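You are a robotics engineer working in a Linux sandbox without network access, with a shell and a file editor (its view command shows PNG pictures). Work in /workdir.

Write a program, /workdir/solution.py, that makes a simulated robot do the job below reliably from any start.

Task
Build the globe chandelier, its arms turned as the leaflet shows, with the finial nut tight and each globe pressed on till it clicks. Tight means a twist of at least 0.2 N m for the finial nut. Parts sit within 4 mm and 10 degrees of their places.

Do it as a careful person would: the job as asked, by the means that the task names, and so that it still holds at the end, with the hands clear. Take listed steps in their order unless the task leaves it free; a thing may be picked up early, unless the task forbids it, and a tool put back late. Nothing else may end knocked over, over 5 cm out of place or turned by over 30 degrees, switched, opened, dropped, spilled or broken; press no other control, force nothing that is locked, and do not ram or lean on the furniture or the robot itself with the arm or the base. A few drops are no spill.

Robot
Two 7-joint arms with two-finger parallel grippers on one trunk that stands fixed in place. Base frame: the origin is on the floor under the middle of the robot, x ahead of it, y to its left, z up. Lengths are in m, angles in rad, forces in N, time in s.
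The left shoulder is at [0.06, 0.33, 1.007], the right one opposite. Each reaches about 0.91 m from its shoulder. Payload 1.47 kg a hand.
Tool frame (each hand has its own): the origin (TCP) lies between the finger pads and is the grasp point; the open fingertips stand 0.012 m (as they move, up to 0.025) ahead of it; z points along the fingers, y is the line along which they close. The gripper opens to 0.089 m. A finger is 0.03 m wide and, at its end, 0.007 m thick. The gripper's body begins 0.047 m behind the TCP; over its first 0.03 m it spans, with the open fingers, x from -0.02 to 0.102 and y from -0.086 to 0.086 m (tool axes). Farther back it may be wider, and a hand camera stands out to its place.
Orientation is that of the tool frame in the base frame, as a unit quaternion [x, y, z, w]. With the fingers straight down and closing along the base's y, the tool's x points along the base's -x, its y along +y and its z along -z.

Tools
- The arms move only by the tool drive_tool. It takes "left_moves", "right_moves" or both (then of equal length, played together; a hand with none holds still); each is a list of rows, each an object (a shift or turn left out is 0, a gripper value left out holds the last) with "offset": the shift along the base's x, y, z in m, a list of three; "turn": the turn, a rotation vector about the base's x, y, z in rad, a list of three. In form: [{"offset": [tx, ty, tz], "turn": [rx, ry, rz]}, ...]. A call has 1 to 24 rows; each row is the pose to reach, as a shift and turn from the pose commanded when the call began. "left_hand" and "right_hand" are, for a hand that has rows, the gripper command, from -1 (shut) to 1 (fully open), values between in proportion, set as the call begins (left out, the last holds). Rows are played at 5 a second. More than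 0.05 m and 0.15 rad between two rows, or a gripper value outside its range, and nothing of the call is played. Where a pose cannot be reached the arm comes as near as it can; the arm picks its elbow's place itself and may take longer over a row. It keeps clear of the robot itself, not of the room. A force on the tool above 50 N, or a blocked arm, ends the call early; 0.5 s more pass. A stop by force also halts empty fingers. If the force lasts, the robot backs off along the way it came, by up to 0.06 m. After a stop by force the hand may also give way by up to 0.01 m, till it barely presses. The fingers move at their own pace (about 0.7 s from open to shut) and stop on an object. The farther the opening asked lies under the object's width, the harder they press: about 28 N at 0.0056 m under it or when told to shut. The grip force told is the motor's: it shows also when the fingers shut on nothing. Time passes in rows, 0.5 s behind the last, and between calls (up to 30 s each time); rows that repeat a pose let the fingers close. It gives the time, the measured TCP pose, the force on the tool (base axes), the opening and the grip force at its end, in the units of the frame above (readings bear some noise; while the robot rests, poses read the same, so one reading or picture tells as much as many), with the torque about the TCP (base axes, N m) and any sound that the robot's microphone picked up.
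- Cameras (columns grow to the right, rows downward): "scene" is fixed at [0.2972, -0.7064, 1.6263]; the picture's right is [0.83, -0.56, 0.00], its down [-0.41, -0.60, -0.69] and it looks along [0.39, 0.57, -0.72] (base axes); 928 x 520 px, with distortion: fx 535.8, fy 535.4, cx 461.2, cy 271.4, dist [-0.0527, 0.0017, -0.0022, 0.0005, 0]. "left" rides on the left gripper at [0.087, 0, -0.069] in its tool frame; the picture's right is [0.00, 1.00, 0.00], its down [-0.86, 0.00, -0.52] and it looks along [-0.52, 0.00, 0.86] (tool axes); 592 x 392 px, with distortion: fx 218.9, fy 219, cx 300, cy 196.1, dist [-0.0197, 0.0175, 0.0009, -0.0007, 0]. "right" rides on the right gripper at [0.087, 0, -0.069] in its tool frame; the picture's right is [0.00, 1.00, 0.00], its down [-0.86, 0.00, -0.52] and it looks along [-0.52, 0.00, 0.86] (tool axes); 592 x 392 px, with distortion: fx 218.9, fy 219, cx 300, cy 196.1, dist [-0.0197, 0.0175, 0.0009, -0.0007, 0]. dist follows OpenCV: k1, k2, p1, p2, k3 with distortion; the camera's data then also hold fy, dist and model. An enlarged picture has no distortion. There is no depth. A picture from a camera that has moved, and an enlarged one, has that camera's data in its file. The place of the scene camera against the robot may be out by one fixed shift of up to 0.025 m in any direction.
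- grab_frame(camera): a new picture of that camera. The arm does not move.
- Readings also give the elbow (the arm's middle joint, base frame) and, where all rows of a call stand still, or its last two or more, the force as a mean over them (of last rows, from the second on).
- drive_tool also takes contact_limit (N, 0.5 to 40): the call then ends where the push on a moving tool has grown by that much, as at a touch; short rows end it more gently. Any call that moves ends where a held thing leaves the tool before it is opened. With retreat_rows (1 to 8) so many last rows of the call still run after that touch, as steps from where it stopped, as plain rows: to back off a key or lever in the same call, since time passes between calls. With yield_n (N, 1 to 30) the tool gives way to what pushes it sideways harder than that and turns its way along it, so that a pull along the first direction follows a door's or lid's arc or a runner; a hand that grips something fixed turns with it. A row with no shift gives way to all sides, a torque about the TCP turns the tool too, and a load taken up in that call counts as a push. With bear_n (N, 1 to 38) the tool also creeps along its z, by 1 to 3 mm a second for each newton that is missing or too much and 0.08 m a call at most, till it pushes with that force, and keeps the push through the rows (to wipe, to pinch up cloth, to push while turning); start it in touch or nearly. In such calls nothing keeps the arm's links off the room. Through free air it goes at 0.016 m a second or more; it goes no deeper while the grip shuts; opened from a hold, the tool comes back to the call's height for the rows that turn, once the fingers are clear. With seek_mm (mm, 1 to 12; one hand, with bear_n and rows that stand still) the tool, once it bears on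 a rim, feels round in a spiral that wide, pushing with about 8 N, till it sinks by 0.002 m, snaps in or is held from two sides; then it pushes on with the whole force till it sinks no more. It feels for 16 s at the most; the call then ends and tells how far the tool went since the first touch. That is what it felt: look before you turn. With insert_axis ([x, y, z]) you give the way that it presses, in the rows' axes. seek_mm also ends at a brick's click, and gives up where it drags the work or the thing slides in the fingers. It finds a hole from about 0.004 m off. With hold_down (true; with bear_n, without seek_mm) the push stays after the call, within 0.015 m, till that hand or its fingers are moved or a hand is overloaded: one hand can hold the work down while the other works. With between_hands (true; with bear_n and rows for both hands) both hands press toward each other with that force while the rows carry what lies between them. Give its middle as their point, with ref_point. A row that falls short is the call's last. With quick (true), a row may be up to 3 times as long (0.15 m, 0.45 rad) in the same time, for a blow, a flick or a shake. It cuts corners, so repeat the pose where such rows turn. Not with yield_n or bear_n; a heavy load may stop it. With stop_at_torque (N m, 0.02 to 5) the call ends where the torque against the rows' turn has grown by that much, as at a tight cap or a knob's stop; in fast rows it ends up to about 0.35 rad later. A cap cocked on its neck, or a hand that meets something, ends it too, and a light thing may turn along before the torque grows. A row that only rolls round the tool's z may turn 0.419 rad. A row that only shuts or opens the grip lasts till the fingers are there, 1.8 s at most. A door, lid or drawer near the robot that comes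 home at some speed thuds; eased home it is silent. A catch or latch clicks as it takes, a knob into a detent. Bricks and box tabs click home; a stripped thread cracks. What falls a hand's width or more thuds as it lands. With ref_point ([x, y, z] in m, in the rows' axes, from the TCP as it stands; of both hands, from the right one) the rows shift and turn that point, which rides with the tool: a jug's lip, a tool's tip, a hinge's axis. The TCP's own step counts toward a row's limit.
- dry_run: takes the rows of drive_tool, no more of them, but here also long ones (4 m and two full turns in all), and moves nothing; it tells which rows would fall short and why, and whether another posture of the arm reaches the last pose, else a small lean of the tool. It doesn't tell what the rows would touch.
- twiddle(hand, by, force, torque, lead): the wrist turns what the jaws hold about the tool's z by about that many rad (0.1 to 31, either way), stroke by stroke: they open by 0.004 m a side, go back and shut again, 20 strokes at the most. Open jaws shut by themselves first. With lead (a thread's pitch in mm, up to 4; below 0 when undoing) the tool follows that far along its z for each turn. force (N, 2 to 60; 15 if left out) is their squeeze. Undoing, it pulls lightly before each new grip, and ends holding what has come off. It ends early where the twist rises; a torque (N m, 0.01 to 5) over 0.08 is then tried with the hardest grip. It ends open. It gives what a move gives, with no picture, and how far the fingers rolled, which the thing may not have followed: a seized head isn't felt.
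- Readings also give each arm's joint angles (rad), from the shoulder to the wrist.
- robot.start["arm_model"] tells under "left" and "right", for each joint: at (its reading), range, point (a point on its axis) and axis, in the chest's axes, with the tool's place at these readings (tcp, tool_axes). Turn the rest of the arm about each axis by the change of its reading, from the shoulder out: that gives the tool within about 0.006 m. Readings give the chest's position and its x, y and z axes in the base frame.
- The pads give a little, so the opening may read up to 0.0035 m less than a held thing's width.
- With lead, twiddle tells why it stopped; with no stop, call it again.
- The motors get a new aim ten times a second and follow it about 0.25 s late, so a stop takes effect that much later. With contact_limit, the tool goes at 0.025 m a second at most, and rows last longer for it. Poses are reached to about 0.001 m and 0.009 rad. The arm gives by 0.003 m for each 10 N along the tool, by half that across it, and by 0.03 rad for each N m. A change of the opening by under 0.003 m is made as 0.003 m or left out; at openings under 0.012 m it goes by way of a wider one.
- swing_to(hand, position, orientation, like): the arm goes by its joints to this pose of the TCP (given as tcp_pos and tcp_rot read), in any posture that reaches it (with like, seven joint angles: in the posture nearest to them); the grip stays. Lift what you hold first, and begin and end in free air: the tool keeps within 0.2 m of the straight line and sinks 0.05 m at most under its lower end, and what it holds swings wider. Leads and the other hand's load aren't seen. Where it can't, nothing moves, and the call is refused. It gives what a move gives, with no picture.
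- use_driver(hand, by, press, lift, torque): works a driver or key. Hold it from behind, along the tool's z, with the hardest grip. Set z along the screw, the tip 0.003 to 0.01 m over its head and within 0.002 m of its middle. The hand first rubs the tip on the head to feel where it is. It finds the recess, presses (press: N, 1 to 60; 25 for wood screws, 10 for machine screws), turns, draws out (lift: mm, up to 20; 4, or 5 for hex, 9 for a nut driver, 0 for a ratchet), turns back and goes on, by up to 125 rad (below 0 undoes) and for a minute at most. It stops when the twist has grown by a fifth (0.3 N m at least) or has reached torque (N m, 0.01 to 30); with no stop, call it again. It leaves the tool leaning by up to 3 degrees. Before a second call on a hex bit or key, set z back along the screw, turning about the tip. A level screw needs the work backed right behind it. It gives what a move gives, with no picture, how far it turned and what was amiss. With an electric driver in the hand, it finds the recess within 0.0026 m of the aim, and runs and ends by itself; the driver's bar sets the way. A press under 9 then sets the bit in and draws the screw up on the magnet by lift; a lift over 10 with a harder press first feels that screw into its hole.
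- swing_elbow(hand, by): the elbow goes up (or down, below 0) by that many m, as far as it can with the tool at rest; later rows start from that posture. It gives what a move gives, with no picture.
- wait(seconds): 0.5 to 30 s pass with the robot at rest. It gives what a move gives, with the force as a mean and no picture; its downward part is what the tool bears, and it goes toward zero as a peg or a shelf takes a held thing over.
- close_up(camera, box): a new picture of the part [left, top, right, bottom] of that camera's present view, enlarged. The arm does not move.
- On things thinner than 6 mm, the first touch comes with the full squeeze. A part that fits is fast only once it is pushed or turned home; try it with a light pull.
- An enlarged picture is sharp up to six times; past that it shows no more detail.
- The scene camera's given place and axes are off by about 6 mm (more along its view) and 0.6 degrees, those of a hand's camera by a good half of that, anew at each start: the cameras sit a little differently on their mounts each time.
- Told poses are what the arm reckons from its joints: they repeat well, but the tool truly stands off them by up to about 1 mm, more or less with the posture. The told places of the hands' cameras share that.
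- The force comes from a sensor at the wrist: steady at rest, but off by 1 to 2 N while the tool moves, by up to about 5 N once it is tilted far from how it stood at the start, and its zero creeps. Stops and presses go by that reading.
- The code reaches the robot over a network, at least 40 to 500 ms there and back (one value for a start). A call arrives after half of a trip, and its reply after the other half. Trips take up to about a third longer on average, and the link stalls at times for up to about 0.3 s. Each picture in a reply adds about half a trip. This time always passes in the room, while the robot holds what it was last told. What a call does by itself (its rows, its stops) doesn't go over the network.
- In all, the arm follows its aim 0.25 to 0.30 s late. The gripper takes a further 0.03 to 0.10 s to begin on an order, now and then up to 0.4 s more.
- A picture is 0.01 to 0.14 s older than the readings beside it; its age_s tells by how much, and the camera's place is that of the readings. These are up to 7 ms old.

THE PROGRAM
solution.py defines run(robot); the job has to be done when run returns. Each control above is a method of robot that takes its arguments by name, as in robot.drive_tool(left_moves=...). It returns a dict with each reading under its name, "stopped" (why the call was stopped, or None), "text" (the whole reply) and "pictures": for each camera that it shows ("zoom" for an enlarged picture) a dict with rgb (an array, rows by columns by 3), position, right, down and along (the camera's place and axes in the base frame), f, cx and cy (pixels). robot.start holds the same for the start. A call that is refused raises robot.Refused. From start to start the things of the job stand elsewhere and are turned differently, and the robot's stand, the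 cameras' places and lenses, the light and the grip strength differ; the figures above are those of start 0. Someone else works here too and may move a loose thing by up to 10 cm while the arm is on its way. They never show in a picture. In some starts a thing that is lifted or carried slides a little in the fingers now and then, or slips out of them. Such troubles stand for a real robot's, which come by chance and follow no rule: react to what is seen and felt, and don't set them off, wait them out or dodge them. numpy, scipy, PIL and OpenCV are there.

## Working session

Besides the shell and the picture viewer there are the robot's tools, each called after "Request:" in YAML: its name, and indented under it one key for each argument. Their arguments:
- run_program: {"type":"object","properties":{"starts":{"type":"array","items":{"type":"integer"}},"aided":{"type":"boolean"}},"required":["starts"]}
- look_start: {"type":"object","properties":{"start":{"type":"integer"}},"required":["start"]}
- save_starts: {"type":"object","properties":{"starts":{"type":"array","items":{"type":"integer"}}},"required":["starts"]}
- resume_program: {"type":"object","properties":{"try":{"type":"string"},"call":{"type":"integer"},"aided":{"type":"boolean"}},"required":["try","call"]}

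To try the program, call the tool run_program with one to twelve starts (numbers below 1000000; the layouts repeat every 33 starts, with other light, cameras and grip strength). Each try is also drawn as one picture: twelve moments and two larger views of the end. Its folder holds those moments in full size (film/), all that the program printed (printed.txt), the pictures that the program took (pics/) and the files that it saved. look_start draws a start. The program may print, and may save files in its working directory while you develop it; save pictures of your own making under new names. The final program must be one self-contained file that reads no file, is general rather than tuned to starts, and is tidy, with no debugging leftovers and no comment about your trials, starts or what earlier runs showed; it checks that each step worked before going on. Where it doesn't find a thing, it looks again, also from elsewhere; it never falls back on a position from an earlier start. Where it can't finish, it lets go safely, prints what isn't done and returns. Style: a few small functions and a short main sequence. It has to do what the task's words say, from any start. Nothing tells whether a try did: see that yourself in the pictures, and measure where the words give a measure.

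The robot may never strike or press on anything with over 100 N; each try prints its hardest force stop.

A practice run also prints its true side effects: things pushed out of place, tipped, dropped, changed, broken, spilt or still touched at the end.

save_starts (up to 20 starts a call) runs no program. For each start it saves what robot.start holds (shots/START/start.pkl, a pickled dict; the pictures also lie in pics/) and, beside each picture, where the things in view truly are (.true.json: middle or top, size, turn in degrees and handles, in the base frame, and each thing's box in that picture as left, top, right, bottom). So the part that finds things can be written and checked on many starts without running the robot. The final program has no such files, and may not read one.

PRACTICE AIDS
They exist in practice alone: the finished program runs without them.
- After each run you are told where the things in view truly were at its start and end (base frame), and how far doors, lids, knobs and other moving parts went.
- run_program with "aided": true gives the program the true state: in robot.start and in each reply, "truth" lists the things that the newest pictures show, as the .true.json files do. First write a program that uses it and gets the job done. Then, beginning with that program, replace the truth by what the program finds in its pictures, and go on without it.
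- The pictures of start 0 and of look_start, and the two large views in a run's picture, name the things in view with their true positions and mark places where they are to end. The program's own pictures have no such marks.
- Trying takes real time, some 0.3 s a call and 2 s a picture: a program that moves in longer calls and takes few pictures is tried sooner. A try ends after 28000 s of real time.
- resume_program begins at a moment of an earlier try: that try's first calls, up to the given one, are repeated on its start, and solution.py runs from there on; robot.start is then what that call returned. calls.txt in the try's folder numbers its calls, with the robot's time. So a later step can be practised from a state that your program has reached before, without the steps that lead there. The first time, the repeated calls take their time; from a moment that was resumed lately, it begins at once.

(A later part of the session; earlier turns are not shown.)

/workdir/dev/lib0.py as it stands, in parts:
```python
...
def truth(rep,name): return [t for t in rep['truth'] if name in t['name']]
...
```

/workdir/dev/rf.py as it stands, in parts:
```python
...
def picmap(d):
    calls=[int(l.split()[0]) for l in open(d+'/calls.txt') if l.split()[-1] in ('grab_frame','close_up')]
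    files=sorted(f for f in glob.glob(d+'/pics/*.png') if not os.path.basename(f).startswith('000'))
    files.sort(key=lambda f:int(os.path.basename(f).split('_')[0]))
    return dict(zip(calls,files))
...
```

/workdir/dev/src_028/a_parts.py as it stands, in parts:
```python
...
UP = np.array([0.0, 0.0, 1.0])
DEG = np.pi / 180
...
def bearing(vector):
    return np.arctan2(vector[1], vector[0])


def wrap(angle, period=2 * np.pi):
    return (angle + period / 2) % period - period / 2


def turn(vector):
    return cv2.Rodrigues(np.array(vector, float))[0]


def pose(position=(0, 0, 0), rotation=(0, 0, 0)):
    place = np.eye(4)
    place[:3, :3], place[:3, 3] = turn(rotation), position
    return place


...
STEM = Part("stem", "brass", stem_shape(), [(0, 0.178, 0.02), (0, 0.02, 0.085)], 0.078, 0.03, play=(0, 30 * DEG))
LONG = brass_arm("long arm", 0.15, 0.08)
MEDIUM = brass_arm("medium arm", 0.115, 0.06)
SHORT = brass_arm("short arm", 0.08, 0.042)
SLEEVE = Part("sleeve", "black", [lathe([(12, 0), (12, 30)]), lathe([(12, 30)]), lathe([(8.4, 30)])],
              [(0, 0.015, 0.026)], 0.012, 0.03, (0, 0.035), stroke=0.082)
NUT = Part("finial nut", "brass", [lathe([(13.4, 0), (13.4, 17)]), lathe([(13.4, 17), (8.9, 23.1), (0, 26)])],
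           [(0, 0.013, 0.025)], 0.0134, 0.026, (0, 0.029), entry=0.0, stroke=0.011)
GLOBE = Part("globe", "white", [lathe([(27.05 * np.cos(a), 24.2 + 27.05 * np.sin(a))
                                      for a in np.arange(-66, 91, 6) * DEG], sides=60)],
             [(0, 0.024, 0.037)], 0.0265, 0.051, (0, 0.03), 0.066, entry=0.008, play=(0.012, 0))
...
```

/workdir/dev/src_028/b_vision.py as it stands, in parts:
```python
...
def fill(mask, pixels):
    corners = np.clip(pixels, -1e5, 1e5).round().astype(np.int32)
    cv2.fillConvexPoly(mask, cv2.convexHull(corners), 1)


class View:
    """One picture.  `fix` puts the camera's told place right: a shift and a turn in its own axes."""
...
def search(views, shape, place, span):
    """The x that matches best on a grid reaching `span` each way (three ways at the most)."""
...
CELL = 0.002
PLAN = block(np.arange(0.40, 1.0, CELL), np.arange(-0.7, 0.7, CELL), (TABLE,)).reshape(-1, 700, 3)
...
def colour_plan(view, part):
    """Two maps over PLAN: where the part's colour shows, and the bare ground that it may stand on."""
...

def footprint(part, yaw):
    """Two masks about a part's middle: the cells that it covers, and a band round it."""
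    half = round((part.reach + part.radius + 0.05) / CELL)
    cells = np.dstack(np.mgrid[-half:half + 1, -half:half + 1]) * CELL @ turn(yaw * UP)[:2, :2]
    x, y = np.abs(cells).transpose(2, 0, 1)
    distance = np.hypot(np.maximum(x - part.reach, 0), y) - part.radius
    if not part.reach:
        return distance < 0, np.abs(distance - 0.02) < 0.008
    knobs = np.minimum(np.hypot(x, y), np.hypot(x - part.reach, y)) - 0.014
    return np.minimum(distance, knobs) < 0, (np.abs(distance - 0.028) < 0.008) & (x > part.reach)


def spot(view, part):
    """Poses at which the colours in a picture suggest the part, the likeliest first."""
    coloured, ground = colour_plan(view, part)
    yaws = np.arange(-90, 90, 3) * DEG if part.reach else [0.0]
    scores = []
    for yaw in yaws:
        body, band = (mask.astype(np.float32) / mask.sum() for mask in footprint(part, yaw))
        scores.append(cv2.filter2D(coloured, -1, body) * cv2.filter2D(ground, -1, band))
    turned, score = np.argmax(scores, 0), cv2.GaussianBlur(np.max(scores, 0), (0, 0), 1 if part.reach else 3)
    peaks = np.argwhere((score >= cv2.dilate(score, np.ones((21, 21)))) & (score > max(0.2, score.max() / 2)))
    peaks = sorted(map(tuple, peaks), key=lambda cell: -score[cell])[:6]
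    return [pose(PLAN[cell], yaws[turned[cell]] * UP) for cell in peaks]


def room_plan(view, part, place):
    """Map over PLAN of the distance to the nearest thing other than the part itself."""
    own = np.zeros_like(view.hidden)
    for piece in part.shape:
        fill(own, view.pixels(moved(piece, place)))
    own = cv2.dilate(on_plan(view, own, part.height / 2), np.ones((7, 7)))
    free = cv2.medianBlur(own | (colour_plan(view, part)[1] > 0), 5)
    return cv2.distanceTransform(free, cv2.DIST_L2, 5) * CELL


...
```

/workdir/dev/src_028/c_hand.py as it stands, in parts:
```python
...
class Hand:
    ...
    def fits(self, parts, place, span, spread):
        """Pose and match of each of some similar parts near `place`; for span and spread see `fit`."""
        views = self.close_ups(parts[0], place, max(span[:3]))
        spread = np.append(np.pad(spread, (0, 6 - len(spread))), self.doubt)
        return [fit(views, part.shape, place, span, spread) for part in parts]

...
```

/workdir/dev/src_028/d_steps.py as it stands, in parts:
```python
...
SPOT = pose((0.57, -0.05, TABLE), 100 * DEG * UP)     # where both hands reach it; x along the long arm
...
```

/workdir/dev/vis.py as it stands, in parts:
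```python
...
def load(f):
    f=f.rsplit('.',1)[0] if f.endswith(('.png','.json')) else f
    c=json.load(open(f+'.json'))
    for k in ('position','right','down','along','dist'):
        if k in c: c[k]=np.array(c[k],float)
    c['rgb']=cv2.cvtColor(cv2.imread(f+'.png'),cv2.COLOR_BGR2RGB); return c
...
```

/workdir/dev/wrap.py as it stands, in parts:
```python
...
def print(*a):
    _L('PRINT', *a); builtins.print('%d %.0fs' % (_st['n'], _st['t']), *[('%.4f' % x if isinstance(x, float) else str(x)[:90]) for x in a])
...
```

```bash
cd /workdir; grep -E "SPOT|FIT|PRINT" runs/028_start912003/log.txt | sed -n 8,70p | cut -c1-210; ls runs/028_start912003/pics | grep left.png | tr '\n' ' '
```

```text
14 22s FIT fit stem [13, 14] (0.7380 0.0480 0.7388 y11.1 r-0.0 p0.0) q0.96  d [ 8.  -0.  -1.2] truth [0.733, 0.046] z0.740 y-109 t0
14 22s FIT fit stem [13, 14] (0.7380 0.0480 0.7388 y11.1 r-0.0 p0.0) q0.96  d [ 7.5 -2.7 -1.2] truth [0.733, 0.046] z0.740 y-109 t0
14 22s FIT find stem [13, 14] (0.7379 0.0479 0.7388 y-48.7 r-0.0 p0.0) q0.97  d [ 7.9 -0.1 -1.2] truth [0.733, 0.046] z0.740 y-109 t0
19 29s FIT bring_stem stem [18, 19] (0.7402 0.0448 0.7392 y70.4 r0.0 p0.0) q0.80  d [-2.2 -3.2  0.3] truth [0.733, 0.046] z0.740 y-109 t0
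34 53s FIT bring_stem stem [33, 34] (0.5748 -0.0475 0.7398 y97.4 r0.0 p0.0) q0.85  d [ 1.6 -5.1 -0.2] truth [0.567, -0.05] z0.740 y-80 t0
39 58s FIT calibrate stem [38, 39] (0.5656 -0.0478 0.7400 y97.4 r0.0 p0.0) q0.81  d [ 1.   9.2 -0. ] truth [0.567, -0.05] z0.740 y-80 t0
42 62s FIT calibrate stem [41, 42] (0.5663 -0.0477 0.7400 y97.4 r-0.0 p0.0) q0.67  d [1.  8.5 0. ] truth [0.567, -0.05] z0.740 y-80 t0
45 66s FIT calibrate stem [44, 45] (0.5659 -0.0490 0.7400 y97.4 r-0.0 p0.0) q0.71  d [-0.3  9.  -0. ] truth [0.567, -0.05] z0.740 y-80 t0
48 70s FIT calibrate stem [47, 48] (0.5665 -0.0476 0.7400 y97.4 r0.0 p-0.0) q0.77  d [ 1.   8.3 -0. ] truth [0.567, -0.05] z0.740 y-80 t0
55 86s FIT calibrate stem [54, 55] (0.5677 -0.0502 0.7400 y100.4 r0.0 p-0.0) q0.81  d [-0.8 -0.1 -0. ] truth [0.567, -0.05] z0.740 y-80 t0
58 90s FIT calibrate stem [57, 58] (0.5669 -0.0503 0.7400 y100.4 r0.0 p-0.0) q0.79  d [-0.9  0.8 -0. ] truth [0.567, -0.05] z0.740 y-80 t0
61 94s FIT calibrate stem [60, 61] (0.5666 -0.0495 0.7400 y100.4 r-0.0 p-0.0) q0.78  d [ 0.1  0.9 -0. ] truth [0.567, -0.05] z0.740 y-80 t0
64 98s FIT calibrate stem [63, 64] (0.5674 -0.0495 0.7400 y100.4 r0.0 p0.0) q0.83  d [-0.1  0.1 -0. ] truth [0.567, -0.05] z0.740 y-80 t0
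70 111s SPOT long arm ['0.702 0.318 -3', '0.764 0.444 27', '0.746 0.316 -3', '0.680 0.402 27', '0.818 0.470 27', '0.840 0.316 0']
72 111s FIT find long arm [71, 72] (0.6927 0.3189 0.7414 y-2.1 r0.0 p-0.0) q0.86  d [-9.3  0.4  1.4] truth [0.692, 0.318] z0.740 y-2 t0
72 111s FIT find long arm [71, 72] (0.6968 0.3144 0.7402 y-1.9 r0.0 p0.0) q0.46  d [-5.  -3.9  0.2] truth [0.692, 0.318] z0.740 y-2 t0
72 111s FIT find long arm [71, 72] (0.6927 0.3226 0.7396 y-2.0 r0.0 p-0.0) q0.52  d [-9.5  4.1 -0.4] truth [0.692, 0.318] z0.740 y-2 t0
72 111s FIT find long arm [71, 72] (0.6933 0.3182 0.7395 y-2.0 r0.0 p-0.0) q0.67  d [-8.7 -0.3 -0.5] truth [0.692, 0.318] z0.740 y-2 t0
77 118s FIT take long arm [76, 77] (0.6952 0.3262 0.7415 y-2.6 r0.0 p-0.0) q0.12 FAIL d [2.2 7.3 0.1] truth [0.636, 0.34] z0.740 y-2 t0
77 118s PRINT Trying again: the long arm is not where it should be.
83 128s SPOT long arm ['0.722 0.422 27', '0.766 0.444 24', '0.688 0.338 -3', '0.818 0.470 27', '0.684 0.222 -9', '0.766 0.206 -12']
85 128s FIT find long arm [84, 85] (0.7341 0.4301 0.7406 y25.6 r0.0 p-0.0) q0.15 FAIL d [14.5  1.7  0.6] truth [0.636, 0.34] z0.740 y-2 t0
85 128s FIT find long arm [84, 85] (0.7366 0.4264 0.7405 y25.4 r0.0 p-0.0) q0.27 FAIL d [15.  -2.7  0.5] truth [0.636, 0.34] z0.740 y-2 t0
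85 128s FIT find long arm [84, 85] (0.7333 0.4337 0.7403 y25.4 r0.0 p-0.0) q0.13 FAIL d [15.4  5.3  0.3] truth [0.636, 0.34] z0.740 y-2 t0
85 128s FIT find long arm [84, 85] (0.7207 0.4229 0.7397 y25.3 r0.0 p0.0) q0.09 FAIL d [-0.8  1.4 -0.3] truth [0.636, 0.34] z0.740 y-2 t0
87 128s FIT find long arm [86, 87] (0.7657 0.4450 0.7393 y25.4 r-0.0 p0.0) q0.35 FAIL d [ 0.1  1.1 -0.7] truth [0.636, 0.34] z0.740 y-2 t0
87 128s FIT find long arm [86, 87] (0.7634 0.4390 0.7407 y25.4 r-0.0 p-0.0) q0.52  d [-4.4 -3.6  0.7] truth [0.636, 0.34] z0.740 y-2 t0
87 128s FIT find long arm [86, 87] (0.7675 0.4499 0.7402 y25.4 r-0.0 p0.0) q0.38 FAIL d [3.8 4.7 0.2] truth [0.636, 0.34] z0.740 y-2 t0
87 128s FIT find long arm [86, 87] (0.7584 0.4405 0.7398 y25.3 r0.0 p-0.0) q0.27 FAIL d [-8.4 -0.1 -0.2] truth [0.636, 0.34] z0.740 y-2 t0
89 128s FIT find long arm [88, 89] (0.6911 0.3393 0.7398 y-2.2 r-0.0 p0.0) q0.37 FAIL d [ 3.   1.5 -0.2] truth [0.636, 0.34] z0.740 y-2 t0
89 128s FIT find long arm [88, 89] (0.6927 0.3333 0.7404 y-2.2 r0.0 p0.0) q0.45 FAIL d [ 5.  -4.4  0.4] truth [0.636, 0.34] z0.740 y-2 t0
89 128s FIT find long arm [88, 89] (0.6892 0.3429 0.7401 y-2.2 r-0.0 p0.0) q0.40 FAIL d [0.9 4.9 0.1] truth [0.636, 0.34] z0.740 y-2 t0
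89 128s FIT find long arm [88, 89] (0.6857 0.3374 0.7400 y-2.2 r0.0 p-0.0) q0.26 FAIL d [-2.3 -0.7  0. ] truth [0.636, 0.34] z0.740 y-2 t0
91 128s FIT find long arm [90, 91] (0.8253 0.4735 0.7397 y25.4 r0.0 p-0.0) q0.26 FAIL d [ 8.1 -0.2 -0.3] truth [0.636, 0.34] z0.740 y-2 t0
91 128s FIT find long arm [90, 91] (0.8149 0.4635 0.7402 y25.4 r-0.0 p0.0) q0.38 FAIL d [-5.7 -4.4  0.2] truth [0.636, 0.34] z0.740 y-2 t0
91 128s FIT find long arm [90, 91] (0.8128 0.4713 0.7401 y25.4 r-0.0 p-0.0) q0.31 FAIL d [-4.   3.6  0.1] truth [0.636, 0.34] z0.740 y-2 t0
91 128s FIT find long arm [90, 91] (0.8205 0.4725 0.7400 y27.5 r0.0 p0.0) q0.12 FAIL d [ 3.4  1.1 -0. ] truth [0.636, 0.34] z0.740 y-2 t0
93 128s FIT find long arm [92, 93] (0.6923 0.2209 0.7406 y-9.1 r-0.0 p-0.0) q0.01 FAIL d [8.4 0.2 0.6] truth [0.636, 0.34] z0.740 y-2 t0
93 128s FIT find long arm [92, 93] (0.6833 0.2196 0.7401 y-9.6 r0.0 p0.0) q0.00 FAIL d [-0.3 -2.5  0.1] truth [0.636, 0.34] z0.740 y-2 t0
93 128s FIT find long arm [92, 93] (0.6896 0.2265 0.7403 y-9.3 r-0.0 p0.0) q0.01 FAIL d [4.9 5.3 0.3] truth [0.636, 0.34] z0.740 y-2 t0
93 128s FIT find long arm [92, 93] (0.6821 0.2271 0.7403 y-9.2 r0.0 p0.0) q0.00 FAIL d [-2.7  4.7  0.3] truth [0.636, 0.34] z0.740 y-2 t0
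95 128s FIT find long arm [94, 95] (0.7615 0.2097 0.7397 y-9.1 r0.0 p-0.0) q0.26 FAIL d [-5.2  2.7 -0.3] truth [0.636, 0.34] z0.740 y-2 t0
95 128s FIT find long arm [94, 95] (0.7638 0.2045 0.7400 y-11.3 r-0.0 p0.0) q0.31 FAIL d [-1.8 -2.  -0. ] truth [0.636, 0.34] z0.740 y-2 t0
95 128s FIT find long arm [94, 95] (0.7637 0.2144 0.7402 y-9.3 r-0.0 p0.0) q0.35 FAIL d [-4.   7.7  0.2] truth [0.636, 0.34] z0.740 y-2 t0
95 128s FIT find long arm [94, 95] (0.7561 0.2151 0.7404 y-9.2 r0.0 p0.0) q0.34 FAIL d [-11.6   6.9   0.4] truth [0.636, 0.34] z0.740 y-2 t0
97 140s SPOT long arm ['0.726 0.424 30', '0.688 0.338 0', '0.762 0.444 24', '0.760 0.206 -12', '0.822 0.474 27', '0.692 0.220 -12']
99 140s FIT find long arm [98, 99] (0.7330 0.4311 0.7405 y25.6 r-0.0 p-0.0) q0.23 FAIL d [9.6 2.6 0.5] truth [0.636, 0.34] z0.740 y-2 t0
99 140s FIT find long arm [98, 99] (0.7318 0.4186 0.7399 y25.6 r0.0 p0.0) q0.34 FAIL d [ 2.4 -7.6 -0.1] truth [0.636, 0.34] z0.740 y-2 t0
99 140s FIT find long arm [98, 99] (0.7290 0.4261 0.7400 y25.6 r0.0 p-0.0) q0.25 FAIL d [ 3.6  0.3 -0. ] truth [0.636, 0.34] z0.740 y-2 t0
99 140s FIT find long arm [98, 99] (0.7248 0.4040 0.7399 y25.6 r0.0 p-0.0) q0.24 FAIL d [-11.  -16.7  -0.1] truth [0.636, 0.34] z0.740 y-2 t0
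101 140s FIT find long arm [100, 101] (0.6909 0.3401 0.7403 y-1.8 r-0.0 p-0.0) q0.46  d [2.9 2.1 0.3] truth [0.636, 0.34] z0.740 y-2 t0
101 140s FIT find long arm [100, 101] (0.6913 0.3283 0.7396 y-1.8 r-0.0 p-0.0) q0.46  d [ 3.3 -9.7 -0.4] truth [0.636, 0.34] z0.740 y-2 t0
101 140s FIT find long arm [100, 101] (0.6906 0.3362 0.7396 y-1.8 r0.0 p-0.0) q0.47  d [ 2.6 -1.8 -0.4] truth [0.636, 0.34] z0.740 y-2 t0
101 140s FIT find long arm [100, 101] (0.6925 0.3250 0.7400 y-1.9 r0.0 p0.0) q0.24 FAIL d [  4.5 -13.   -0. ] truth [0.636, 0.34] z0.740 y-2 t0
103 140s FIT find long arm [102, 103] (0.7640 0.4461 0.7402 y25.6 r-0.0 p-0.0) q0.32 FAIL d [2.6 1.1 0.2] truth [0.636, 0.34] z0.740 y-2 t0
103 140s FIT find long arm [102, 103] (0.7629 0.4335 0.7399 y25.6 r-0.0 p0.0) q0.36 FAIL d [ -3.4 -10.   -0.1] truth [0.636, 0.34] z0.740 y-2 t0
103 140s FIT find long arm [102, 103] (0.7586 0.4401 0.7401 y25.6 r-0.0 p-0.0) q0.38 FAIL d [-4.7 -2.2  0.1] truth [0.636, 0.34] z0.740 y-2 t0
103 140s FIT find long arm [102, 103] (0.7590 0.4298 0.7398 y25.5 r0.0 p-0.0) q0.18 FAIL d [ -8.5 -11.8  -0.2] truth [0.636, 0.34] z0.740 y-2 t0
105 140s FIT find long arm [104, 105] (0.7604 0.2113 0.7394 y-8.9 r-0.0 p-0.0) q0.25 FAIL d [-0.7  5.3 -0.6] truth [0.636, 0.34] z0.740 y-2 t0
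105 140s FIT find long arm [104, 105] (0.7591 0.2015 0.7396 y-8.9 r-0.0 p-0.0) q0.32 FAIL d [ 0.1 -4.5 -0.4] truth [0.636, 0.34] z0.740 y-2 t0
105 140s FIT find long arm [104, 105] (0.7625 0.2087 0.7401 y-8.9 r0.0 p-0.0) q0.32 FAIL d [1.9 3.2 0.1] truth [0.636, 0.34] z0.740 y-2 t0
105 140s FIT find long arm [104, 105] (0.7552 0.2025 0.7401 y-9.0 r-0.0 p-0.0) q0.30 FAIL d [-4.  -4.4  0.1] truth [0.636, 0.34] z0.740 y-2 t0
107 140s FIT find long arm [106, 107] (0.8340 0.4794 0.7403 y25.5 r-0.0 p0.0) q0.26 FAIL d [13.2 -0.6  0.3] truth [0.636, 0.34] z0.740 y-2 t0
000_left.png 008_left.png 015_left.png 087_left.png 102_left.png 118_left.png 133_left.png 149_left.png 157_left.png 171_left.png 181_left.png 186_left.png 202_left.png 217_left.png 232_left.png 240_left.png 253_left.png 261_left.png 276_left.png 290_left.png 305_left.png 314_left.png 326_left.png 336_left.png 341_left.png 356_left.png 371_left.png 385_left.png 394_left.png 406_left.png 413_left.png 427_left.png 442_left.png 457_left.png 465_left.png 477_left.png 495_left.png 501_left.png 515_left.png 529_left.png 544_left.png 552_left.png 565_left.png 574_left.png 589_left.png 603_left.png 617_left.png 630_left.png 642_left.png 650_left.png 
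```

View /workdir/runs/028_start912003/pics/102_left.png

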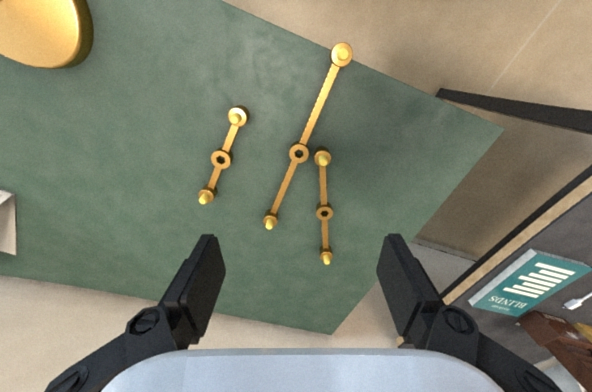

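```bash
cd /workdir; cat dev/vis.py | head -40; cat dev/rf.py; ls runs/*/fits.pkl | wc -l; nproc; free -g | head -2
```

```text
import numpy as np, cv2, json
def load(f):
    f=f.rsplit('.',1)[0] if f.endswith(('.png','.json')) else f
    c=json.load(open(f+'.json'))
    for k in ('position','right','down','along','dist'):
        if k in c: c[k]=np.array(c[k],float)
    c['rgb']=cv2.cvtColor(cv2.imread(f+'.png'),cv2.COLOR_BGR2RGB); return c
def proj(c,P):
    P=np.asarray(P,float)-c['position']; z=P@c['along']; x=P@c['right']/z; y=P@c['down']/z
    if 'dist' in c:
        k1,k2,p1,p2,k3=c['dist']; r2=x*x+y*y; k=1+k1*r2+k2*r2*r2
        x,y=x*k+2*p1*x*y+p2*(r2+2*x*x),y*k+p1*(r2+2*y*y)+2*p2*x*y
    return np.stack([x*c['f']+c['cx'],y*c.get('fy',c['f'])+c['cy']],-1)
def rect(c,o,eu,ev,hu,hv,res,grid=0.005):
    nu,nv=int(hu/res),int(hv/res)
    u,v=np.meshgrid(np.arange(-nu,nu+1)*res,np.arange(-nv,nv+1)*res)
    p=proj(c,np.array(o)+u[...,None]*np.array(eu)+v[...,None]*np.array(ev)).astype('f')
    im=cv2.remap(c['rgb'],p[...,0],p[...,1],cv2.INTER_CUBIC)
    if grid:
        s=grid/res
        ov=im.copy()
        for k in range(-100,100):
            col=(255,0,0) if k==0 else (0,0,255) if k%2==0 else (0,160,255)
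            cv2.line(ov,(int(round(nu+k*s)),0),(int(round(nu+k*s)),2*nv),col,1); cv2.line(ov,(0,int(round(nv+k*s))),(2*nu,int(round(nv+k*s))),col,1)
        im=cv2.addWeighted(im,0.65,ov,0.35,0)
    return im
def save(f,im): cv2.imwrite(f,cv2.cvtColor(im,cv2.COLOR_RGB2BGR))
def hcat(ims):
    h=max(i.shape[0] for i in ims); return np.hstack([np.pad(i,((0,h-i.shape[0]),(0,4),(0,0))) for i in ims])
def vcat(ims):
    h=max(i.shape[1] for i in ims); return np.vstack([np.pad(i,((0,4),(0,h-i.shape[1]),(0,0))) for i in ims])
# records of a run: recs(run) yields dicts with views rebuilt from the saved pictures
from vt import *
import os
def picmap(d):
    calls=[int(l.split()[0]) for l in open(d+'/calls.txt') if l.split()[-1] in ('grab_frame','close_up')]
    files=sorted(f for f in glob.glob(d+'/pics/*.png') if not os.path.basename(f).startswith('000'))
    files.sort(key=lambda f:int(os.path.basename(f).split('_')[0]))
    return dict(zip(calls,files))
def recs(run,want=lambda r:True):
    d='/workdir/runs/'+run; pm=picmap(d); f=open(d+'/fits.pkl','rb')
    while True:
        try: r=pickle.load(f)
        except (EOFError,pickle.UnpicklingError): return
        o=dict(kind=r[0],name=r[2],ids=[p['id'] for p,_,_ in r[1]],rest=r[3:],run=run)
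        if not want(o) or any(i not in pm for i in o['ids']): continue
        vs=[]
        for p,fix,h in r[1]:
            p=dict(p); p['rgb']=cv2.imread(pm[p['id']])[...,::-1].copy(); v=View(p,fix); v.hidden=cv2.imdecode(h,0); vs.append(v)
        o['views']=vs; yield o
def sheet(ims,out,cols=2,w=700):
    h=w*2//3; cs=[]
    for im in ims:
        s=min(w/im.shape[1],h/im.shape[0]); im=cv2.resize(im,None,fx=s,fy=s,interpolation=cv2.INTER_AREA); c=np.zeros((h,w,3),np.uint8); c[:im.shape[0],:im.shape[1]]=im[:h,:w]; cs.append(c)
    while len(cs)%cols: cs.append(np.zeros((h,w,3),np.uint8))
    cv2.imwrite(out,np.vstack([np.hstack(cs[i:i+cols]) for i in range(0,len(cs),cols)])[...,::-1])
if __name__=='__main__':
    # rf.py run id id ... -> /tmp/o.png
    ids=set(map(int,sys.argv[2:])); ims=[]
    for r in recs(sys.argv[1],lambda r:ids&set(r['ids'])):
        for v in r['views']:
            if r['kind']=='fit': im=draw(v,[np.array(p,float) for p in r['rest'][0]],r['rest'][-1][0])
            else: im=draw(v)
            cv2.putText(im,'%d %s'%(v.picture['id'],r['name']),(4,20),0,.6,(255,255,0),1); ims.append(im)
    sheet(ims,'/tmp/o.png',*((2,700) if len(ims)<=4 else (3,520) if len(ims)<=9 else (4,400)))
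107
2
               total        used        free      shared  buff/cache   available
Mem:               3           0           3           0           0           3
```

```bash
cd /workdir; cat dev/vt.py; cat > dev/t_spot_make.py <<'EOF'
# collect (overview, part, truth) from aided runs -> /tmp/spots.pkl
import re, glob, pickle, os, sys, cv2
from rf import *
out = []
for d in sorted(glob.glob('/workdir/runs/*/fits.pkl')):
    run = d.split('/')[-2]
    if int(run[:3]) < 16: continue
    lines = open(os.path.dirname(d) + '/log.txt').read().splitlines(); truth = {}
    for i, l in enumerate(lines):
        m = re.match(r'(\d+) \S+ SPOT (.*?) \[', l)
        if m:
            for k in lines[i + 1:i + 3]:
                t = re.search(r'FIT \S+ %s .*truth \[(.*?), (.*?)\] z(\S+) y(\S+) t(\S+)' % m[2], k)
                if t: truth[int(m[1])] = [float(a) for a in t.groups()]; break
    pm = picmap(os.path.dirname(d)); f = open(d, 'rb')
    while True:
        try: r = pickle.load(f)
        except Exception: break
        if r[0] == 'spot' and r[1][0][0]['id'] in truth and r[1][0][0]['id'] in pm:
            p, fix, h = r[1][0]; out.append((run, r[2][0], p, fix, h, pm[p['id']], truth[p['id']]))
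pickle.dump(out, open('/workdir/dev/spots.pkl', 'wb'))
import collections; print(collections.Counter(o[1] for o in out))
EOF
cd dev; python t_spot_make.py
```

```text
import sys; sys.path.insert(0,'/workdir/dev')
from vis import load, save, hcat, vcat
import glob, json, time, pickle
for _f in sorted(glob.glob('/workdir/src/[ab]*.py')): exec(compile(open(_f).read(),_f,'exec'))
np.set_printoptions(precision=4, suppress=True, linewidth=200)
MOUNT_=np.array([[0,1,0],[-.857,0,-.5153],[-.5153,0,.857]])
def toolpose(p):
    A=np.array([p['right'],p['down'],p['along']]); T=np.eye(4); T[:3,:3]=A.T@MOUNT_; T[:3,3]=p['position']-T[:3,:3]@np.array([0.087,0,-0.069]); return T
def mk(f,gap=0.089,fix=np.zeros(6),blind=()):
    p=load(f); T=toolpose(p); return View(p,fix,[moved(q,T) for q in finger_shape(gap)]+list(blind))
def draw(v,shape=None,place=None,scale=1,refix=np.zeros(6)):
    im=cv2.resize(v.rgb,None,fx=scale,fy=scale,interpolation=cv2.INTER_CUBIC)
    m=cv2.resize(v.hidden,None,fx=scale,fy=scale,interpolation=cv2.INTER_NEAREST)
    cs,_=cv2.findContours(m,cv2.RETR_LIST,cv2.CHAIN_APPROX_NONE); cv2.drawContours(im,cs,-1,(0,255,255),1)
    if shape is not None:
        h,n,_=traced(v,shape,place,np.r_[np.zeros(6),refix])
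        for u in h: cv2.circle(im,tuple((((u+0.5)*scale-0.5)*16).round().astype(int)),14,(255,0,0),-1,cv2.LINE_AA,4)
    return im
def txt(p): return '(%.4f %.4f %.4f y%.1f)'%(*p[:3,3],bearing(p[:3,0])/DEG)
Counter({'globe': 438, 'sleeve': 209, 'medium arm': 208, 'stem': 180, 'long arm': 170, 'short arm': 144, 'finial nut': 116})
```

```bash
cd /workdir/dev; cat > t_spot.py <<'EOF'
import sys, pickle, collections
from vt import *
PARTS = {p.name: p for p in (STEM, LONG, MEDIUM, SHORT, SLEEVE, NUT, GLOBE)}
def footprint2(part, yaw):
    half = round((part.reach + part.radius + 0.05) / CELL)
    cells = np.dstack(np.mgrid[-half:half + 1, -half:half + 1]) * CELL @ turn(yaw * UP)[:2, :2]
    x, y = cells.transpose(2, 0, 1)
    distance = np.hypot(np.maximum(np.abs(x) - part.reach, 0), y) - part.radius
    if not part.reach:
        return distance < 0, np.abs(distance - 0.02) < 0.008
    knobs = [np.hypot(x - at, y) < 0.014 for at in (-part.reach, 0, part.reach)]
    return distance < 0, *knobs, (np.abs(distance - 0.028) < 0.008) & (np.abs(x) > part.reach)
def spot2(view, part, floor=0.1):
    coloured, ground = colour_plan(view, part)
    yaws = np.arange(-90, 90, 3) * DEG if part.reach else [0.0]
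    scores = []
    for yaw in yaws:
        *bodies, band = (mask.astype(np.float32) / mask.sum() for mask in footprint2(part, yaw))
        scores.append(np.prod([cv2.filter2D(coloured, -1, body) for body in bodies], 0) * cv2.filter2D(ground, -1, band))
    turned, score = np.argmax(scores, 0), cv2.GaussianBlur(np.max(scores, 0), (0, 0), 1 if part.reach else 3)
    peaks = np.argwhere((score >= cv2.dilate(score, np.ones((21, 21)))) & (score > max(floor, score.max() / 3)))
    peaks = sorted(map(tuple, peaks), key=lambda cell: -score[cell])[:6]
    return [pose(PLAN[cell], yaws[turned[cell]] * UP) for cell in peaks], [score[c] for c in peaks]
def rank(gs, t, part):
    for k, g in enumerate(gs):
        if np.abs((g[:2, 3] - t[:2]) @ g[:2, :2]).max() < 0.017 and (not part.reach or abs(wrap(bearing(g[:3, 0]) - t[3] * DEG, np.pi)) < 4.5 * DEG): return k
    return -1
def items(names, step=1, off=0):
    seen = collections.Counter()
    for run, name, p, fix, h, f, t in pickle.load(open('spots.pkl', 'rb')):
        if name not in names: continue
        seen[run, name] += 1
        if seen[run, name] > 6: continue
        seen[name] += 1
        if seen[name] % step != off and seen[run, name] == 1 and '912003' not in run: continue
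        p = dict(p); p['rgb'] = cv2.imread(f)[..., ::-1].copy(); v = View(p, fix); v.hidden = cv2.imdecode(h, 0)
        yield run, PARTS[name], v, f, t
if __name__ == '__main__':
    for run, part, v, f, t in items(('long arm', 'medium arm', 'short arm'), 3):
        t0 = time.time(); a = spot(v, part); t1 = time.time(); b, s = spot2(v, part); t2 = time.time()
        k = rank(b, t, part)
        print(run, part.name[:4], os.path.basename(f) if 0 else f[-12:], t, 'old', rank(a, t, part), len(a), 'new', k, len(b), np.round(s, 2), ((b[k][:2, 3] - t[:2]) * 1000).round() if k >= 0 else '', '%.1f %.1f' % (t1 - t0, t2 - t1), flush=True)
EOF
timeout 570 python t_spot.py > /tmp/spot.txt 2>&1; wc -l /tmp/spot.txt; head -5 /tmp/spot.txt; python - <<'EOF'
import re,collections
c=collections.Counter()
for l in open('/tmp/spot.txt'):
    m=re.search(r'old (\S+) \S+ new (\S+)',l)
    if m: c[m[1],m[2]]+=1
print(sorted(c.items()))
EOF
```

```text
142 /tmp/spot.txt
016_start11 medi 198_left.png [0.678, 0.392, 0.74, 0.0, 0.0] old 0 3 new 0 1 [0.87] [4. 0.] 1.3 2.6
016_start12 long 079_left.png [0.73, 0.31, 0.74, 1.0, 0.0] old 0 6 new 0 1 [0.28] [8. 0.] 1.2 2.7
016_start12 shor 235_left.png [0.603, 0.158, 0.74, 18.0, 0.0] old 0 3 new -1 0 []  1.5 3.8
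016_start12 shor 252_left.png [0.603, 0.158, 0.74, 18.0, 0.0] old 0 2 new -1 0 []  1.5 3.6
016_start12 shor 274_left.png [0.603, 0.158, 0.74, 18.0, 0.0] old 0 3 new -1 0 []  1.6 3.5
[(('-1', '-1'), 17), (('-1', '0'), 6), (('0', '-1'), 13), (('0', '0'), 96), (('1', '-1'), 1), (('1', '0'), 2), (('2', '-1'), 4), (('2', '0'), 2), (('4', '-1'), 1)]
```

```bash
cd /workdir/dev; grep -v "old 0 . new 0" /tmp/spot.txt | cut -c1-150; echo; grep "old 0 . new 0" /tmp/spot.txt | sed 's/.*new 0 . \[\([0-9.]*\).*/\1/' | sort -n | head -20 | tr '\n' ' '
```

```text
016_start12 shor 235_left.png [0.603, 0.158, 0.74, 18.0, 0.0] old 0 3 new -1 0 []  1.5 3.8
016_start12 shor 252_left.png [0.603, 0.158, 0.74, 18.0, 0.0] old 0 2 new -1 0 []  1.5 3.6
016_start12 shor 274_left.png [0.603, 0.158, 0.74, 18.0, 0.0] old 0 3 new -1 0 []  1.6 3.5
016_start12 shor 291_left.png [0.603, 0.158, 0.74, 18.0, 0.0] old 0 3 new -1 0 []  1.3 3.3
016_start12 shor 312_left.png [0.603, 0.158, 0.74, 18.0, 0.0] old 0 2 new -1 0 []  1.4 3.4
016_start12 shor 329_left.png [0.603, 0.158, 0.74, 18.0, 0.0] old 0 3 new -1 0 []  1.4 3.4
017_start12 shor 215_left.png [0.603, 0.158, 0.74, 18.0, 0.0] old 0 2 new -1 0 []  1.4 3.3
017_start16 shor 225_left.png [0.618, 0.243, 0.74, 13.0, 0.0] old 0 2 new -1 0 []  1.4 3.4
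017_start16 shor 296_left.png [0.529, -0.082, 0.9, 41.0, 0.0] old -1 6 new -1 2 [0.14 0.1 ]  1.4 3.4
017_start16 shor 321_left.png [0.529, -0.082, 0.9, 41.0, 0.0] old -1 6 new -1 2 [0.14 0.11]  1.4 3.3
017_start16 shor 359_left.png [0.529, -0.082, 0.9, 41.0, 0.0] old -1 6 new -1 0 []  1.4 3.3
017_start16 shor 383_left.png [0.529, -0.082, 0.9, 41.0, 0.0] old -1 6 new -1 0 []  1.4 3.3
017_start16 shor 411_left.png [0.529, -0.082, 0.9, 41.0, 0.0] old -1 5 new -1 0 []  1.4 3.4
017_start18 long 081_left.png [0.681, 0.301, 0.74, 2.0, 0.0] old 2 6 new -1 1 [0.33]  1.1 2.5
018_start16 shor 270_left.png [0.618, 0.243, 0.74, 13.0, 0.0] old 0 2 new -1 0 []  1.3 3.1
019_start42 long 079_left.png [0.699, 0.305, 0.74, 5.0, 0.0] old 1 6 new -1 0 []  1.0 2.3
019_start43 shor 217_left.png [0.641, 0.222, 0.74, -26.0, 0.0] old 0 2 new -1 0 []  1.3 3.0
019_start49 shor 230_left.png [0.613, 0.246, 0.74, 5.0, 0.0] old 0 2 new -1 0 []  1.3 3.0
020_start0 medi 136_left.png [0.647, 0.279, 0.739, 13.0, 90.0] old -1 2 new -1 1 [0.22]  1.2 2.8
020_start0 medi 164_left.png [0.647, 0.279, 0.739, 13.0, 90.0] old -1 2 new -1 1 [0.2]  1.2 2.8
020_start0 medi 190_left.png [0.647, 0.279, 0.739, 13.0, 90.0] old -1 3 new -1 1 [0.23]  1.1 2.7
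020_start1 medi 142_left.png [0.657, 0.204, 0.736, -23.0, 77.0] old -1 1 new 0 1 [0.4] [13.  6.] 1.1 2.5
020_start1 medi 161_left.png [0.657, 0.204, 0.736, -23.0, 77.0] old -1 1 new 0 1 [0.4] [13.  6.] 1.1 2.7
020_start1 medi 180_left.png [0.657, 0.204, 0.736, -23.0, 77.0] old -1 1 new 0 1 [0.4] [13.  6.] 1.1 2.8
020_start11 medi 139_left.png [0.665, 0.198, 0.736, 0.0, 90.0] old -1 2 new -1 1 [0.15]  1.2 2.7
020_start11 medi 149_left.png [0.665, 0.198, 0.736, 0.0, 90.0] old 0 3 new -1 1 [0.5]  1.1 2.5
020_start11 medi 168_left.png [0.665, 0.198, 0.736, 0.0, 90.0] old -1 2 new 0 1 [0.17] [1. 6.] 1.1 2.6
020_start11 medi 179_left.png [0.665, 0.198, 0.736, 0.0, 90.0] old 0 4 new -1 1 [0.49]  1.1 2.3
020_start11 medi 194_left.png [0.665, 0.198, 0.736, 0.0, 90.0] old -1 2 new -1 1 [0.15]  0.9 2.2
020_start4 medi 140_left.png [0.72, 0.204, 0.739, -9.0, 8.0] old -1 4 new -1 0 []  1.4 3.0
020_start4 medi 159_left.png [0.72, 0.204, 0.739, -9.0, 8.0] old 1 3 new 0 2 [0.6  0.49] [12. 10.] 1.2 2.8
020_start4 medi 179_left.png [0.72, 0.204, 0.739, -9.0, 8.0] old -1 5 new -1 0 []  1.2 2.8
020_start4 medi 203_left.png [0.72, 0.204, 0.739, -9.0, 8.0] old 1 3 new 0 2 [0.61 0.48] [12. 10.] 1.2 2.9
020_start4 medi 222_left.png [0.72, 0.204, 0.739, -9.0, 8.0] old -1 5 new -1 0 []  1.2 3.0
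020_start8 medi 164_left.png [0.749, 0.258, 0.74, -20.0, 180.0] old -1 3 new 0 1 [0.3] [5. 0.] 1.0 2.3
020_start8 medi 179_left.png [0.749, 0.258, 0.74, -20.0, 180.0] old -1 6 new -1 1 [0.52]  1.0 2.3
020_start8 medi 207_left.png [0.749, 0.258, 0.74, -20.0, 180.0] old -1 1 new -1 1 [0.71]  1.0 2.4
020_start8 medi 225_left.png [0.749, 0.258, 0.74, -20.0, 180.0] old -1 3 new 0 1 [0.2] [3. 2.] 1.0 2.3
021_start84 long 133_left.png [0.681, 0.301, 0.74, 2.0, 0.0] old 2 6 new -1 1 [0.37]  1.1 2.5
021_start84 long 160_left.png [0.681, 0.301, 0.74, 3.0, 0.0] old 2 6 new -1 1 [0.36]  1.0 2.3
021_start84 long 193_left.png [0.683, 0.299, 0.74, 3.0, 0.0] old 2 6 new -1 1 [0.37]  1.1 2.8
021_start84 long 245_left.png [0.586, -0.047, 0.8, -80.0, 0.0] old -1 4 new -1 1 [0.38]  1.2 2.8
021_start84 long 256_left.png [0.586, -0.047, 0.8, -80.0, 0.0] old 4 6 new -1 1 [0.23]  1.2 2.7
021_start84 long 271_left.png [0.586, -0.047, 0.8, -80.0, 0.0] old -1 3 new -1 1 [0.28]  1.1 2.7
023_start66 long 079_left.png [0.69, 0.315, 0.74, -2.0, 0.0] old 2 6 new 0 1 [0.15] [2. 1.] 1.2 2.7
023_start77 long 083_left.png [0.664, 0.327, 0.74, 1.0, 0.0] old 2 6 new 0 1 [0.33] [2. 1.] 1.1 2.6

0.17 0.19 0.23 0.26 0.28 0.28 0.32 0.32 0.35 0.36 0.37 0.37 0.37 0.38 0.39 0.4 0.43 0.45 0.46 0.49 
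```

```bash
cd /workdir/dev; cat > t_spot2.py <<'EOF'
from t_spot import *
def peaks(best, turned, yaws, floor, rel=2):
    score = cv2.GaussianBlur(best, (0, 0), 1)
    pk = np.argwhere((score >= cv2.dilate(score, np.ones((21, 21)))) & (score > max(floor, score.max() / rel)))
    pk = sorted(map(tuple, pk), key=lambda cell: -score[cell])[:6]
    return [pose(PLAN[c], yaws[turned[c]] * UP) for c in pk]
def offtable(ground):
    n, lab, st, _ = cv2.connectedComponentsWithStats(cv2.erode(ground.astype(np.uint8), np.ones((5, 5))))
    m = np.zeros(ground.shape, np.uint8); fill(m, np.argwhere(lab == 1 + st[1:, 4].argmax())[:, ::-1]); return cv2.dilate(m, np.ones((5, 5))) == 0
F = {'old': (lambda a, b, k, n, m: a * n, .2), 'sq': (lambda a, b, k, n, m: a * np.sqrt(np.abs(n)), .2), 'bk': (lambda a, b, k, n, m: b * k * n, .15),
     'bksq': (lambda a, b, k, n, m: b * k * np.sqrt(np.abs(n)), .15), 'bkk': (lambda a, b, k, n, m: b * k * k * n, .1), 'fl': (lambda a, b, k, n, m: b * k * m, .15), 'kk': (lambda a, b, k, n, m: a * a * n, .1)}
part_ = int(sys.argv[1]); i = 0
for run, part, v, f, t in items(('long arm', 'medium arm', 'short arm'), 5):
    if t[2] > 0.76 or run[:3] == '020': continue
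    i += 1
    if i % 2 != part_: continue
    coloured, ground = colour_plan(v, part); yaws = np.arange(-90, 90, 3) * DEG
    best = {k: np.zeros(coloured.shape, 'f') for k in F}; turned = {k: np.zeros(coloured.shape, int) for k in F}
    for j, yaw in enumerate(yaws):
        bar, k1, k2, k3, band = footprint2(part, yaw); kn = k1 | k2 | k3
        half = bar.shape[0] // 2; x, y = np.abs(np.dstack(np.mgrid[-half:half + 1, -half:half + 1]) * CELL @ turn(yaw * UP)[:2, :2]).transpose(2, 0, 1)
        ring = np.abs(np.hypot(np.maximum(x - part.reach, 0), y) - 0.034) < 0.008
        g = lambda im, m: cv2.filter2D(im, -1, m.astype('f') / m.sum())
        args = g(coloured, bar | kn), g(coloured, bar & ~kn), g(coloured, kn), g(ground, band), g(ground, ring)
        for k in F:
            s = F[k][0](*args); up = s > best[k]; best[k][up] = s[up]; turned[k][up] = j
    r = {k: peaks(best[k], turned[k], yaws, F[k][1]) for k in F}
    print(run, part.name[:4], f[-12:], ' '.join('%s %d/%d' % (k, rank(r[k], t, part), len(r[k])) for k in F), flush=True)
EOF
export OPENCV_NUM_THREADS=1 OMP_NUM_THREADS=1; (timeout 570 python t_spot2.py 0 > /tmp/sp0.txt 2>&1 & timeout 570 python t_spot2.py 1 > /tmp/sp1.txt 2>&1; wait); cat /tmp/sp0.txt /tmp/sp1.txt | sort > /tmp/sp.txt; wc -l /tmp/sp.txt; grep -E " (-1|[1-5])/" /tmp/sp.txt
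```

```text
144 /tmp/sp.txt
017_start18 long 081_left.png old 2/6 sq 2/6 bk 2/5 bksq 2/6 bkk 2/5 fl 2/6 kk 2/4
019_start42 long 079_left.png old 1/6 sq 1/6 bk 0/5 bksq 0/6 bkk 0/3 fl 0/6 kk 1/5
019_start49 shor 230_left.png old 0/2 sq 0/2 bk 0/2 bksq 0/2 bkk -1/0 fl 0/2 kk 0/2
021_start84 long 160_left.png old 2/6 sq 2/6 bk 2/5 bksq 2/6 bkk 1/5 fl 3/6 kk 2/6
021_start84 long 193_left.png old 2/6 sq 2/6 bk 2/5 bksq 2/6 bkk 1/5 fl 2/6 kk 2/6
023_start66 long 079_left.png old 2/6 sq 2/6 bk 0/6 bksq 0/6 bkk 0/4 fl 0/6 kk 2/5
023_start84 medi 208_left.png old -1/5 sq -1/6 bk -1/4 bksq -1/4 bkk -1/5 fl -1/4 kk -1/3
024_start0 medi 129_left.png old 2/6 sq 1/6 bk 1/4 bksq 1/4 bkk 1/2 fl 1/3 kk 1/3
024_start0 shor 224_left.png old 0/6 sq 1/6 bk 1/6 bksq 2/6 bkk 2/5 fl 3/6 kk 1/6
024_start1 long 346_left.png old 2/6 sq 2/6 bk 2/6 bksq 2/5 bkk 2/6 fl 2/6 kk 2/5
024_start1 medi 097_left.png old 5/6 sq 3/6 bk 2/6 bksq 1/6 bkk 1/4 fl 1/6 kk 3/5
024_start1 medi 142_left.png old -1/5 sq -1/4 bk -1/4 bksq -1/3 bkk -1/2 fl -1/2 kk -1/4
024_start1 shor 229_left.png old 3/6 sq 3/6 bk 3/4 bksq 3/6 bkk 3/5 fl 4/6 kk 3/4
024_start1 shor 258_left.png old 3/6 sq 3/6 bk 3/4 bksq 4/6 bkk 3/5 fl 4/6 kk 3/4
024_start11 long 527_zoom.png old -1/6 sq -1/6 bk -1/6 bksq -1/6 bkk -1/6 fl -1/6 kk -1/5
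024_start11 long 556_zoom.png old -1/6 sq -1/6 bk -1/6 bksq -1/6 bkk -1/6 fl -1/6 kk -1/6
024_start11 medi 183_zoom.png old -1/6 sq -1/6 bk -1/6 bksq -1/6 bkk -1/6 fl -1/6 kk -1/6
024_start11 medi 196_zoom.png old -1/6 sq -1/6 bk -1/6 bksq -1/6 bkk -1/6 fl -1/6 kk -1/6
024_start11 shor 465_zoom.png old -1/6 sq -1/6 bk -1/6 bksq -1/6 bkk -1/6 fl -1/6 kk -1/6
024_start4 long 298_left.png old 1/6 sq 1/6 bk 0/5 bksq 0/6 bkk 0/5 fl 0/6 kk 1/6
024_start4 medi 100_left.png old -1/6 sq -1/6 bk -1/5 bksq -1/5 bkk -1/3 fl -1/4 kk -1/3
024_start7 long 284_zoom.png old -1/6 sq -1/6 bk -1/6 bksq -1/6 bkk -1/6 fl 0/6 kk -1/6
024_start7 long 310_zoom.png old -1/6 sq -1/6 bk -1/6 bksq -1/6 bkk -1/6 fl -1/6 kk -1/6
024_start7 medi 096_left.png old 1/6 sq 0/6 bk 0/6 bksq 0/5 bkk 0/2 fl 0/4 kk 0/5
024_start7 medi 133_zoom.png old -1/6 sq -1/6 bk -1/6 bksq -1/6 bkk -1/6 fl -1/6 kk -1/6
024_start7 shor 195_zoom.png old -1/4 sq -1/6 bk -1/6 bksq -1/6 bkk -1/6 fl -1/6 kk -1/6
024_start7 shor 228_zoom.png old -1/6 sq -1/6 bk -1/6 bksq -1/6 bkk -1/6 fl -1/6 kk -1/6
024_start9 medi 155_left.png old -1/4 sq -1/3 bk -1/2 bksq -1/2 bkk -1/1 fl -1/2 kk -1/2
028_start123456 long 098_left.png old 1/6 sq 2/6 bk 0/6 bksq 0/6 bkk 0/5 fl 0/6 kk 2/6
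028_start912003 long 102_left.png old -1/6 sq 2/5 bk 1/6 bksq 0/6 bkk 0/4 fl 0/4 kk 2/3
028_start912003 long 118_left.png old -1/6 sq 3/6 bk 2/6 bksq 1/5 bkk 1/2 fl 0/4 kk 3/6
028_start912003 long 133_left.png old -1/6 sq -1/6 bk -1/6 bksq 1/6 bkk 4/6 fl 1/6 kk -1/6
028_start912003 long 149_left.png old -1/3 sq 3/4 bk -1/3 bksq 3/4 bkk -1/1 fl 3/4 kk -1/2
028_start912003 long 157_left.png old -1/5 sq 3/6 bk 1/4 bksq 0/3 bkk 0/3 fl 0/3 kk 3/4
```

```bash
cd /workdir; python - <<'EOF'
import re
s=open('src/b_vision.py').read()
old=s[s.index('def footprint'):s.index('def room_plan')]
new='''def footprint(part, yaw):
    """Masks about a part's middle: the cells that it covers (an arm's bar and knobs apart), then a band round it."""
    half = round((part.reach + part.radius + 0.05) / CELL)
    cells = np.dstack(np.mgrid[-half:half + 1, -half:half + 1]) * CELL @ turn(yaw * UP)[:2, :2]
    x, y = np.abs(cells).transpose(2, 0, 1)
    distance = np.hypot(np.maximum(x - part.reach, 0), y) - part.radius
    if not part.reach:
        return distance < 0, np.abs(distance - 0.02) < 0.008
    knobs = np.minimum(np.hypot(x, y), np.hypot(x - part.reach, y)) < 0.014
    return (distance < 0) & ~knobs, knobs, np.abs(distance - 0.028) < 0.008


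def spot(view, part):
    """Poses at which the colours in a picture suggest the part, the likeliest first."""
    coloured, ground = colour_plan(view, part)
    yaws = np.arange(-90, 90, 3) * DEG if part.reach else [0.0]
    scores = []
    for yaw in yaws:
        *body, band = (mask.astype(np.float32) / mask.sum() for mask in footprint(part, yaw))
        covered = np.prod([cv2.filter2D(coloured, -1, mask) for mask in body], 0)
        scores.append(covered * cv2.filter2D(ground, -1, band))
    turned, score = np.argmax(scores, 0), cv2.GaussianBlur(np.max(scores, 0), (0, 0), 1 if part.reach else 3)
    peaks = np.argwhere((score >= cv2.dilate(score, np.ones((21, 21)))) & (score > max(0.15, score.max() / 2)))
    peaks = sorted(map(tuple, peaks), key=lambda cell: -score[cell])[:6]
    return [pose(PLAN[cell], yaws[turned[cell]] * UP) for cell in peaks]


'''
open('src/b_vision.py','w').write(s.replace(old,new))
EOF
cat runs/01[4-9]*/printed.txt runs/02[1356789]*/printed.txt 2>/dev/null | grep -oE "(Trying again|Stopped): [^.]*" | sort | uniq -c | sort -rn | head -40; ls -d runs/01[4-9]* runs/02[1356789]* | wc -l; cat dev/slips.py
```

```text
     11 Trying again: the short arm is not in the fingers
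     11 Trying again: the medium arm is not in the fingers
      8 Trying again: the medium arm is not where it should be
      7 Trying again: the stem is nowhere to be seen
      7 Trying again: the sleeve is nowhere to be seen
      7 Trying again: the sleeve is not in the fingers
      7 Trying again: the long arm is not where it should be
      7 Trying again: the finial nut is not in the fingers
      6 Trying again: the stem has not come all the way
      5 Trying again: the short arm is nowhere to be seen
      5 Trying again: the long arm is nowhere to be seen
      4 Trying again: the short arm is out of reach
      3 Trying again: the short arm did not go on
      3 Trying again: the medium arm did not go on
      3 Trying again: the long arm is not in the fingers
      3 Trying again: the left hand stopped in row 4 (left hand): the held thing left the tool; th
      3 Trying again: a move stopped in row 4 (left hand): the held thing left the tool; the commanded pose is now the measured one
      2 Trying again: the stem is not where it stood
      2 Trying again: the short arm is not where it should be
      2 Trying again: a move stopped in row 5 (left hand): the held thing left the tool; the comma
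      1 Trying again: the short arm is not on its seat
      1 Trying again: the medium arm does not sit right in the fingers
      1 Trying again: the long arm is not on its seat
      1 Trying again: the long arm did not go on
      1 Trying again: the left hand stopped in row 5 (left hand): the held thing left the tool; th
      1 Trying again: the left hand stopped in row 1 (left hand): the held thing left the tool; th
      1 Trying again: the finial nut is not where it should be
      1 Trying again: the finial nut does not get tight
      1 Trying again: a move stopped in row 6 (left hand): the held thing left the tool; the comma
      1 Trying again: a move stopped in row 4 (left hand): the held thing left the tool; the comma
      1 Stopped: the sleeve is nowhere to be seen
      1 Stopped: the short arm is nowhere to be seen
      1 Stopped: the short arm is not in the fingers
      1 Stopped: the medium arm is not where it should be
      1 Stopped: the long arm is nowhere to be seen
      1 Stopped: the long arm is not where it should be
      1 Stopped: the finial nut is not in the fingers
112
import sys,glob,re,numpy as np
n=0
for p in sys.argv[1:]:
  for d in sorted(glob.glob('/workdir/runs/%s_start*'%p)):
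    n+=1; L=open(d+'/log.txt').read().splitlines()
    for i,l in enumerate(L):
        if 'held thing left' in l and 'PRINT' not in l or ('not in the fingers' in l and not any('held thing left' in x for x in L[i-5:i])):
            t=[x for x in L[:i] if 'FIT take' in x][-1]; g=[x for x in L[:i] if 'grip<take' in x][-1]
            part=re.search(r'FIT take ([a-z ]+) \[',t).group(1)
            nxt=[x for x in L[i:] if 'FIT find '+part in x and 'FAIL' not in x]
            P=lambda l:re.search(r'\[([-\d. ]+)\] y',l).group(1).split()
            tt=lambda l:re.search(r'truth (.*)',l).group(1) if 'truth' in l else ''
            print(d.split('/')[-1].replace('start',''),l.split()[0],part,'| grip z',P(g)[2],'g',re.search(r' g ([\d.]+)',g).group(1),'t',g.split()[1],'|',
                  (l.split()[1],l.split()[3],P(l)[2],re.search(r'row (\d+)',l).group(1),'thud' in l) if 'held thing' in l else 'MISS','|',tt(t),'->',tt(nxt[0]) if nxt else None)
print(n,'runs')
```

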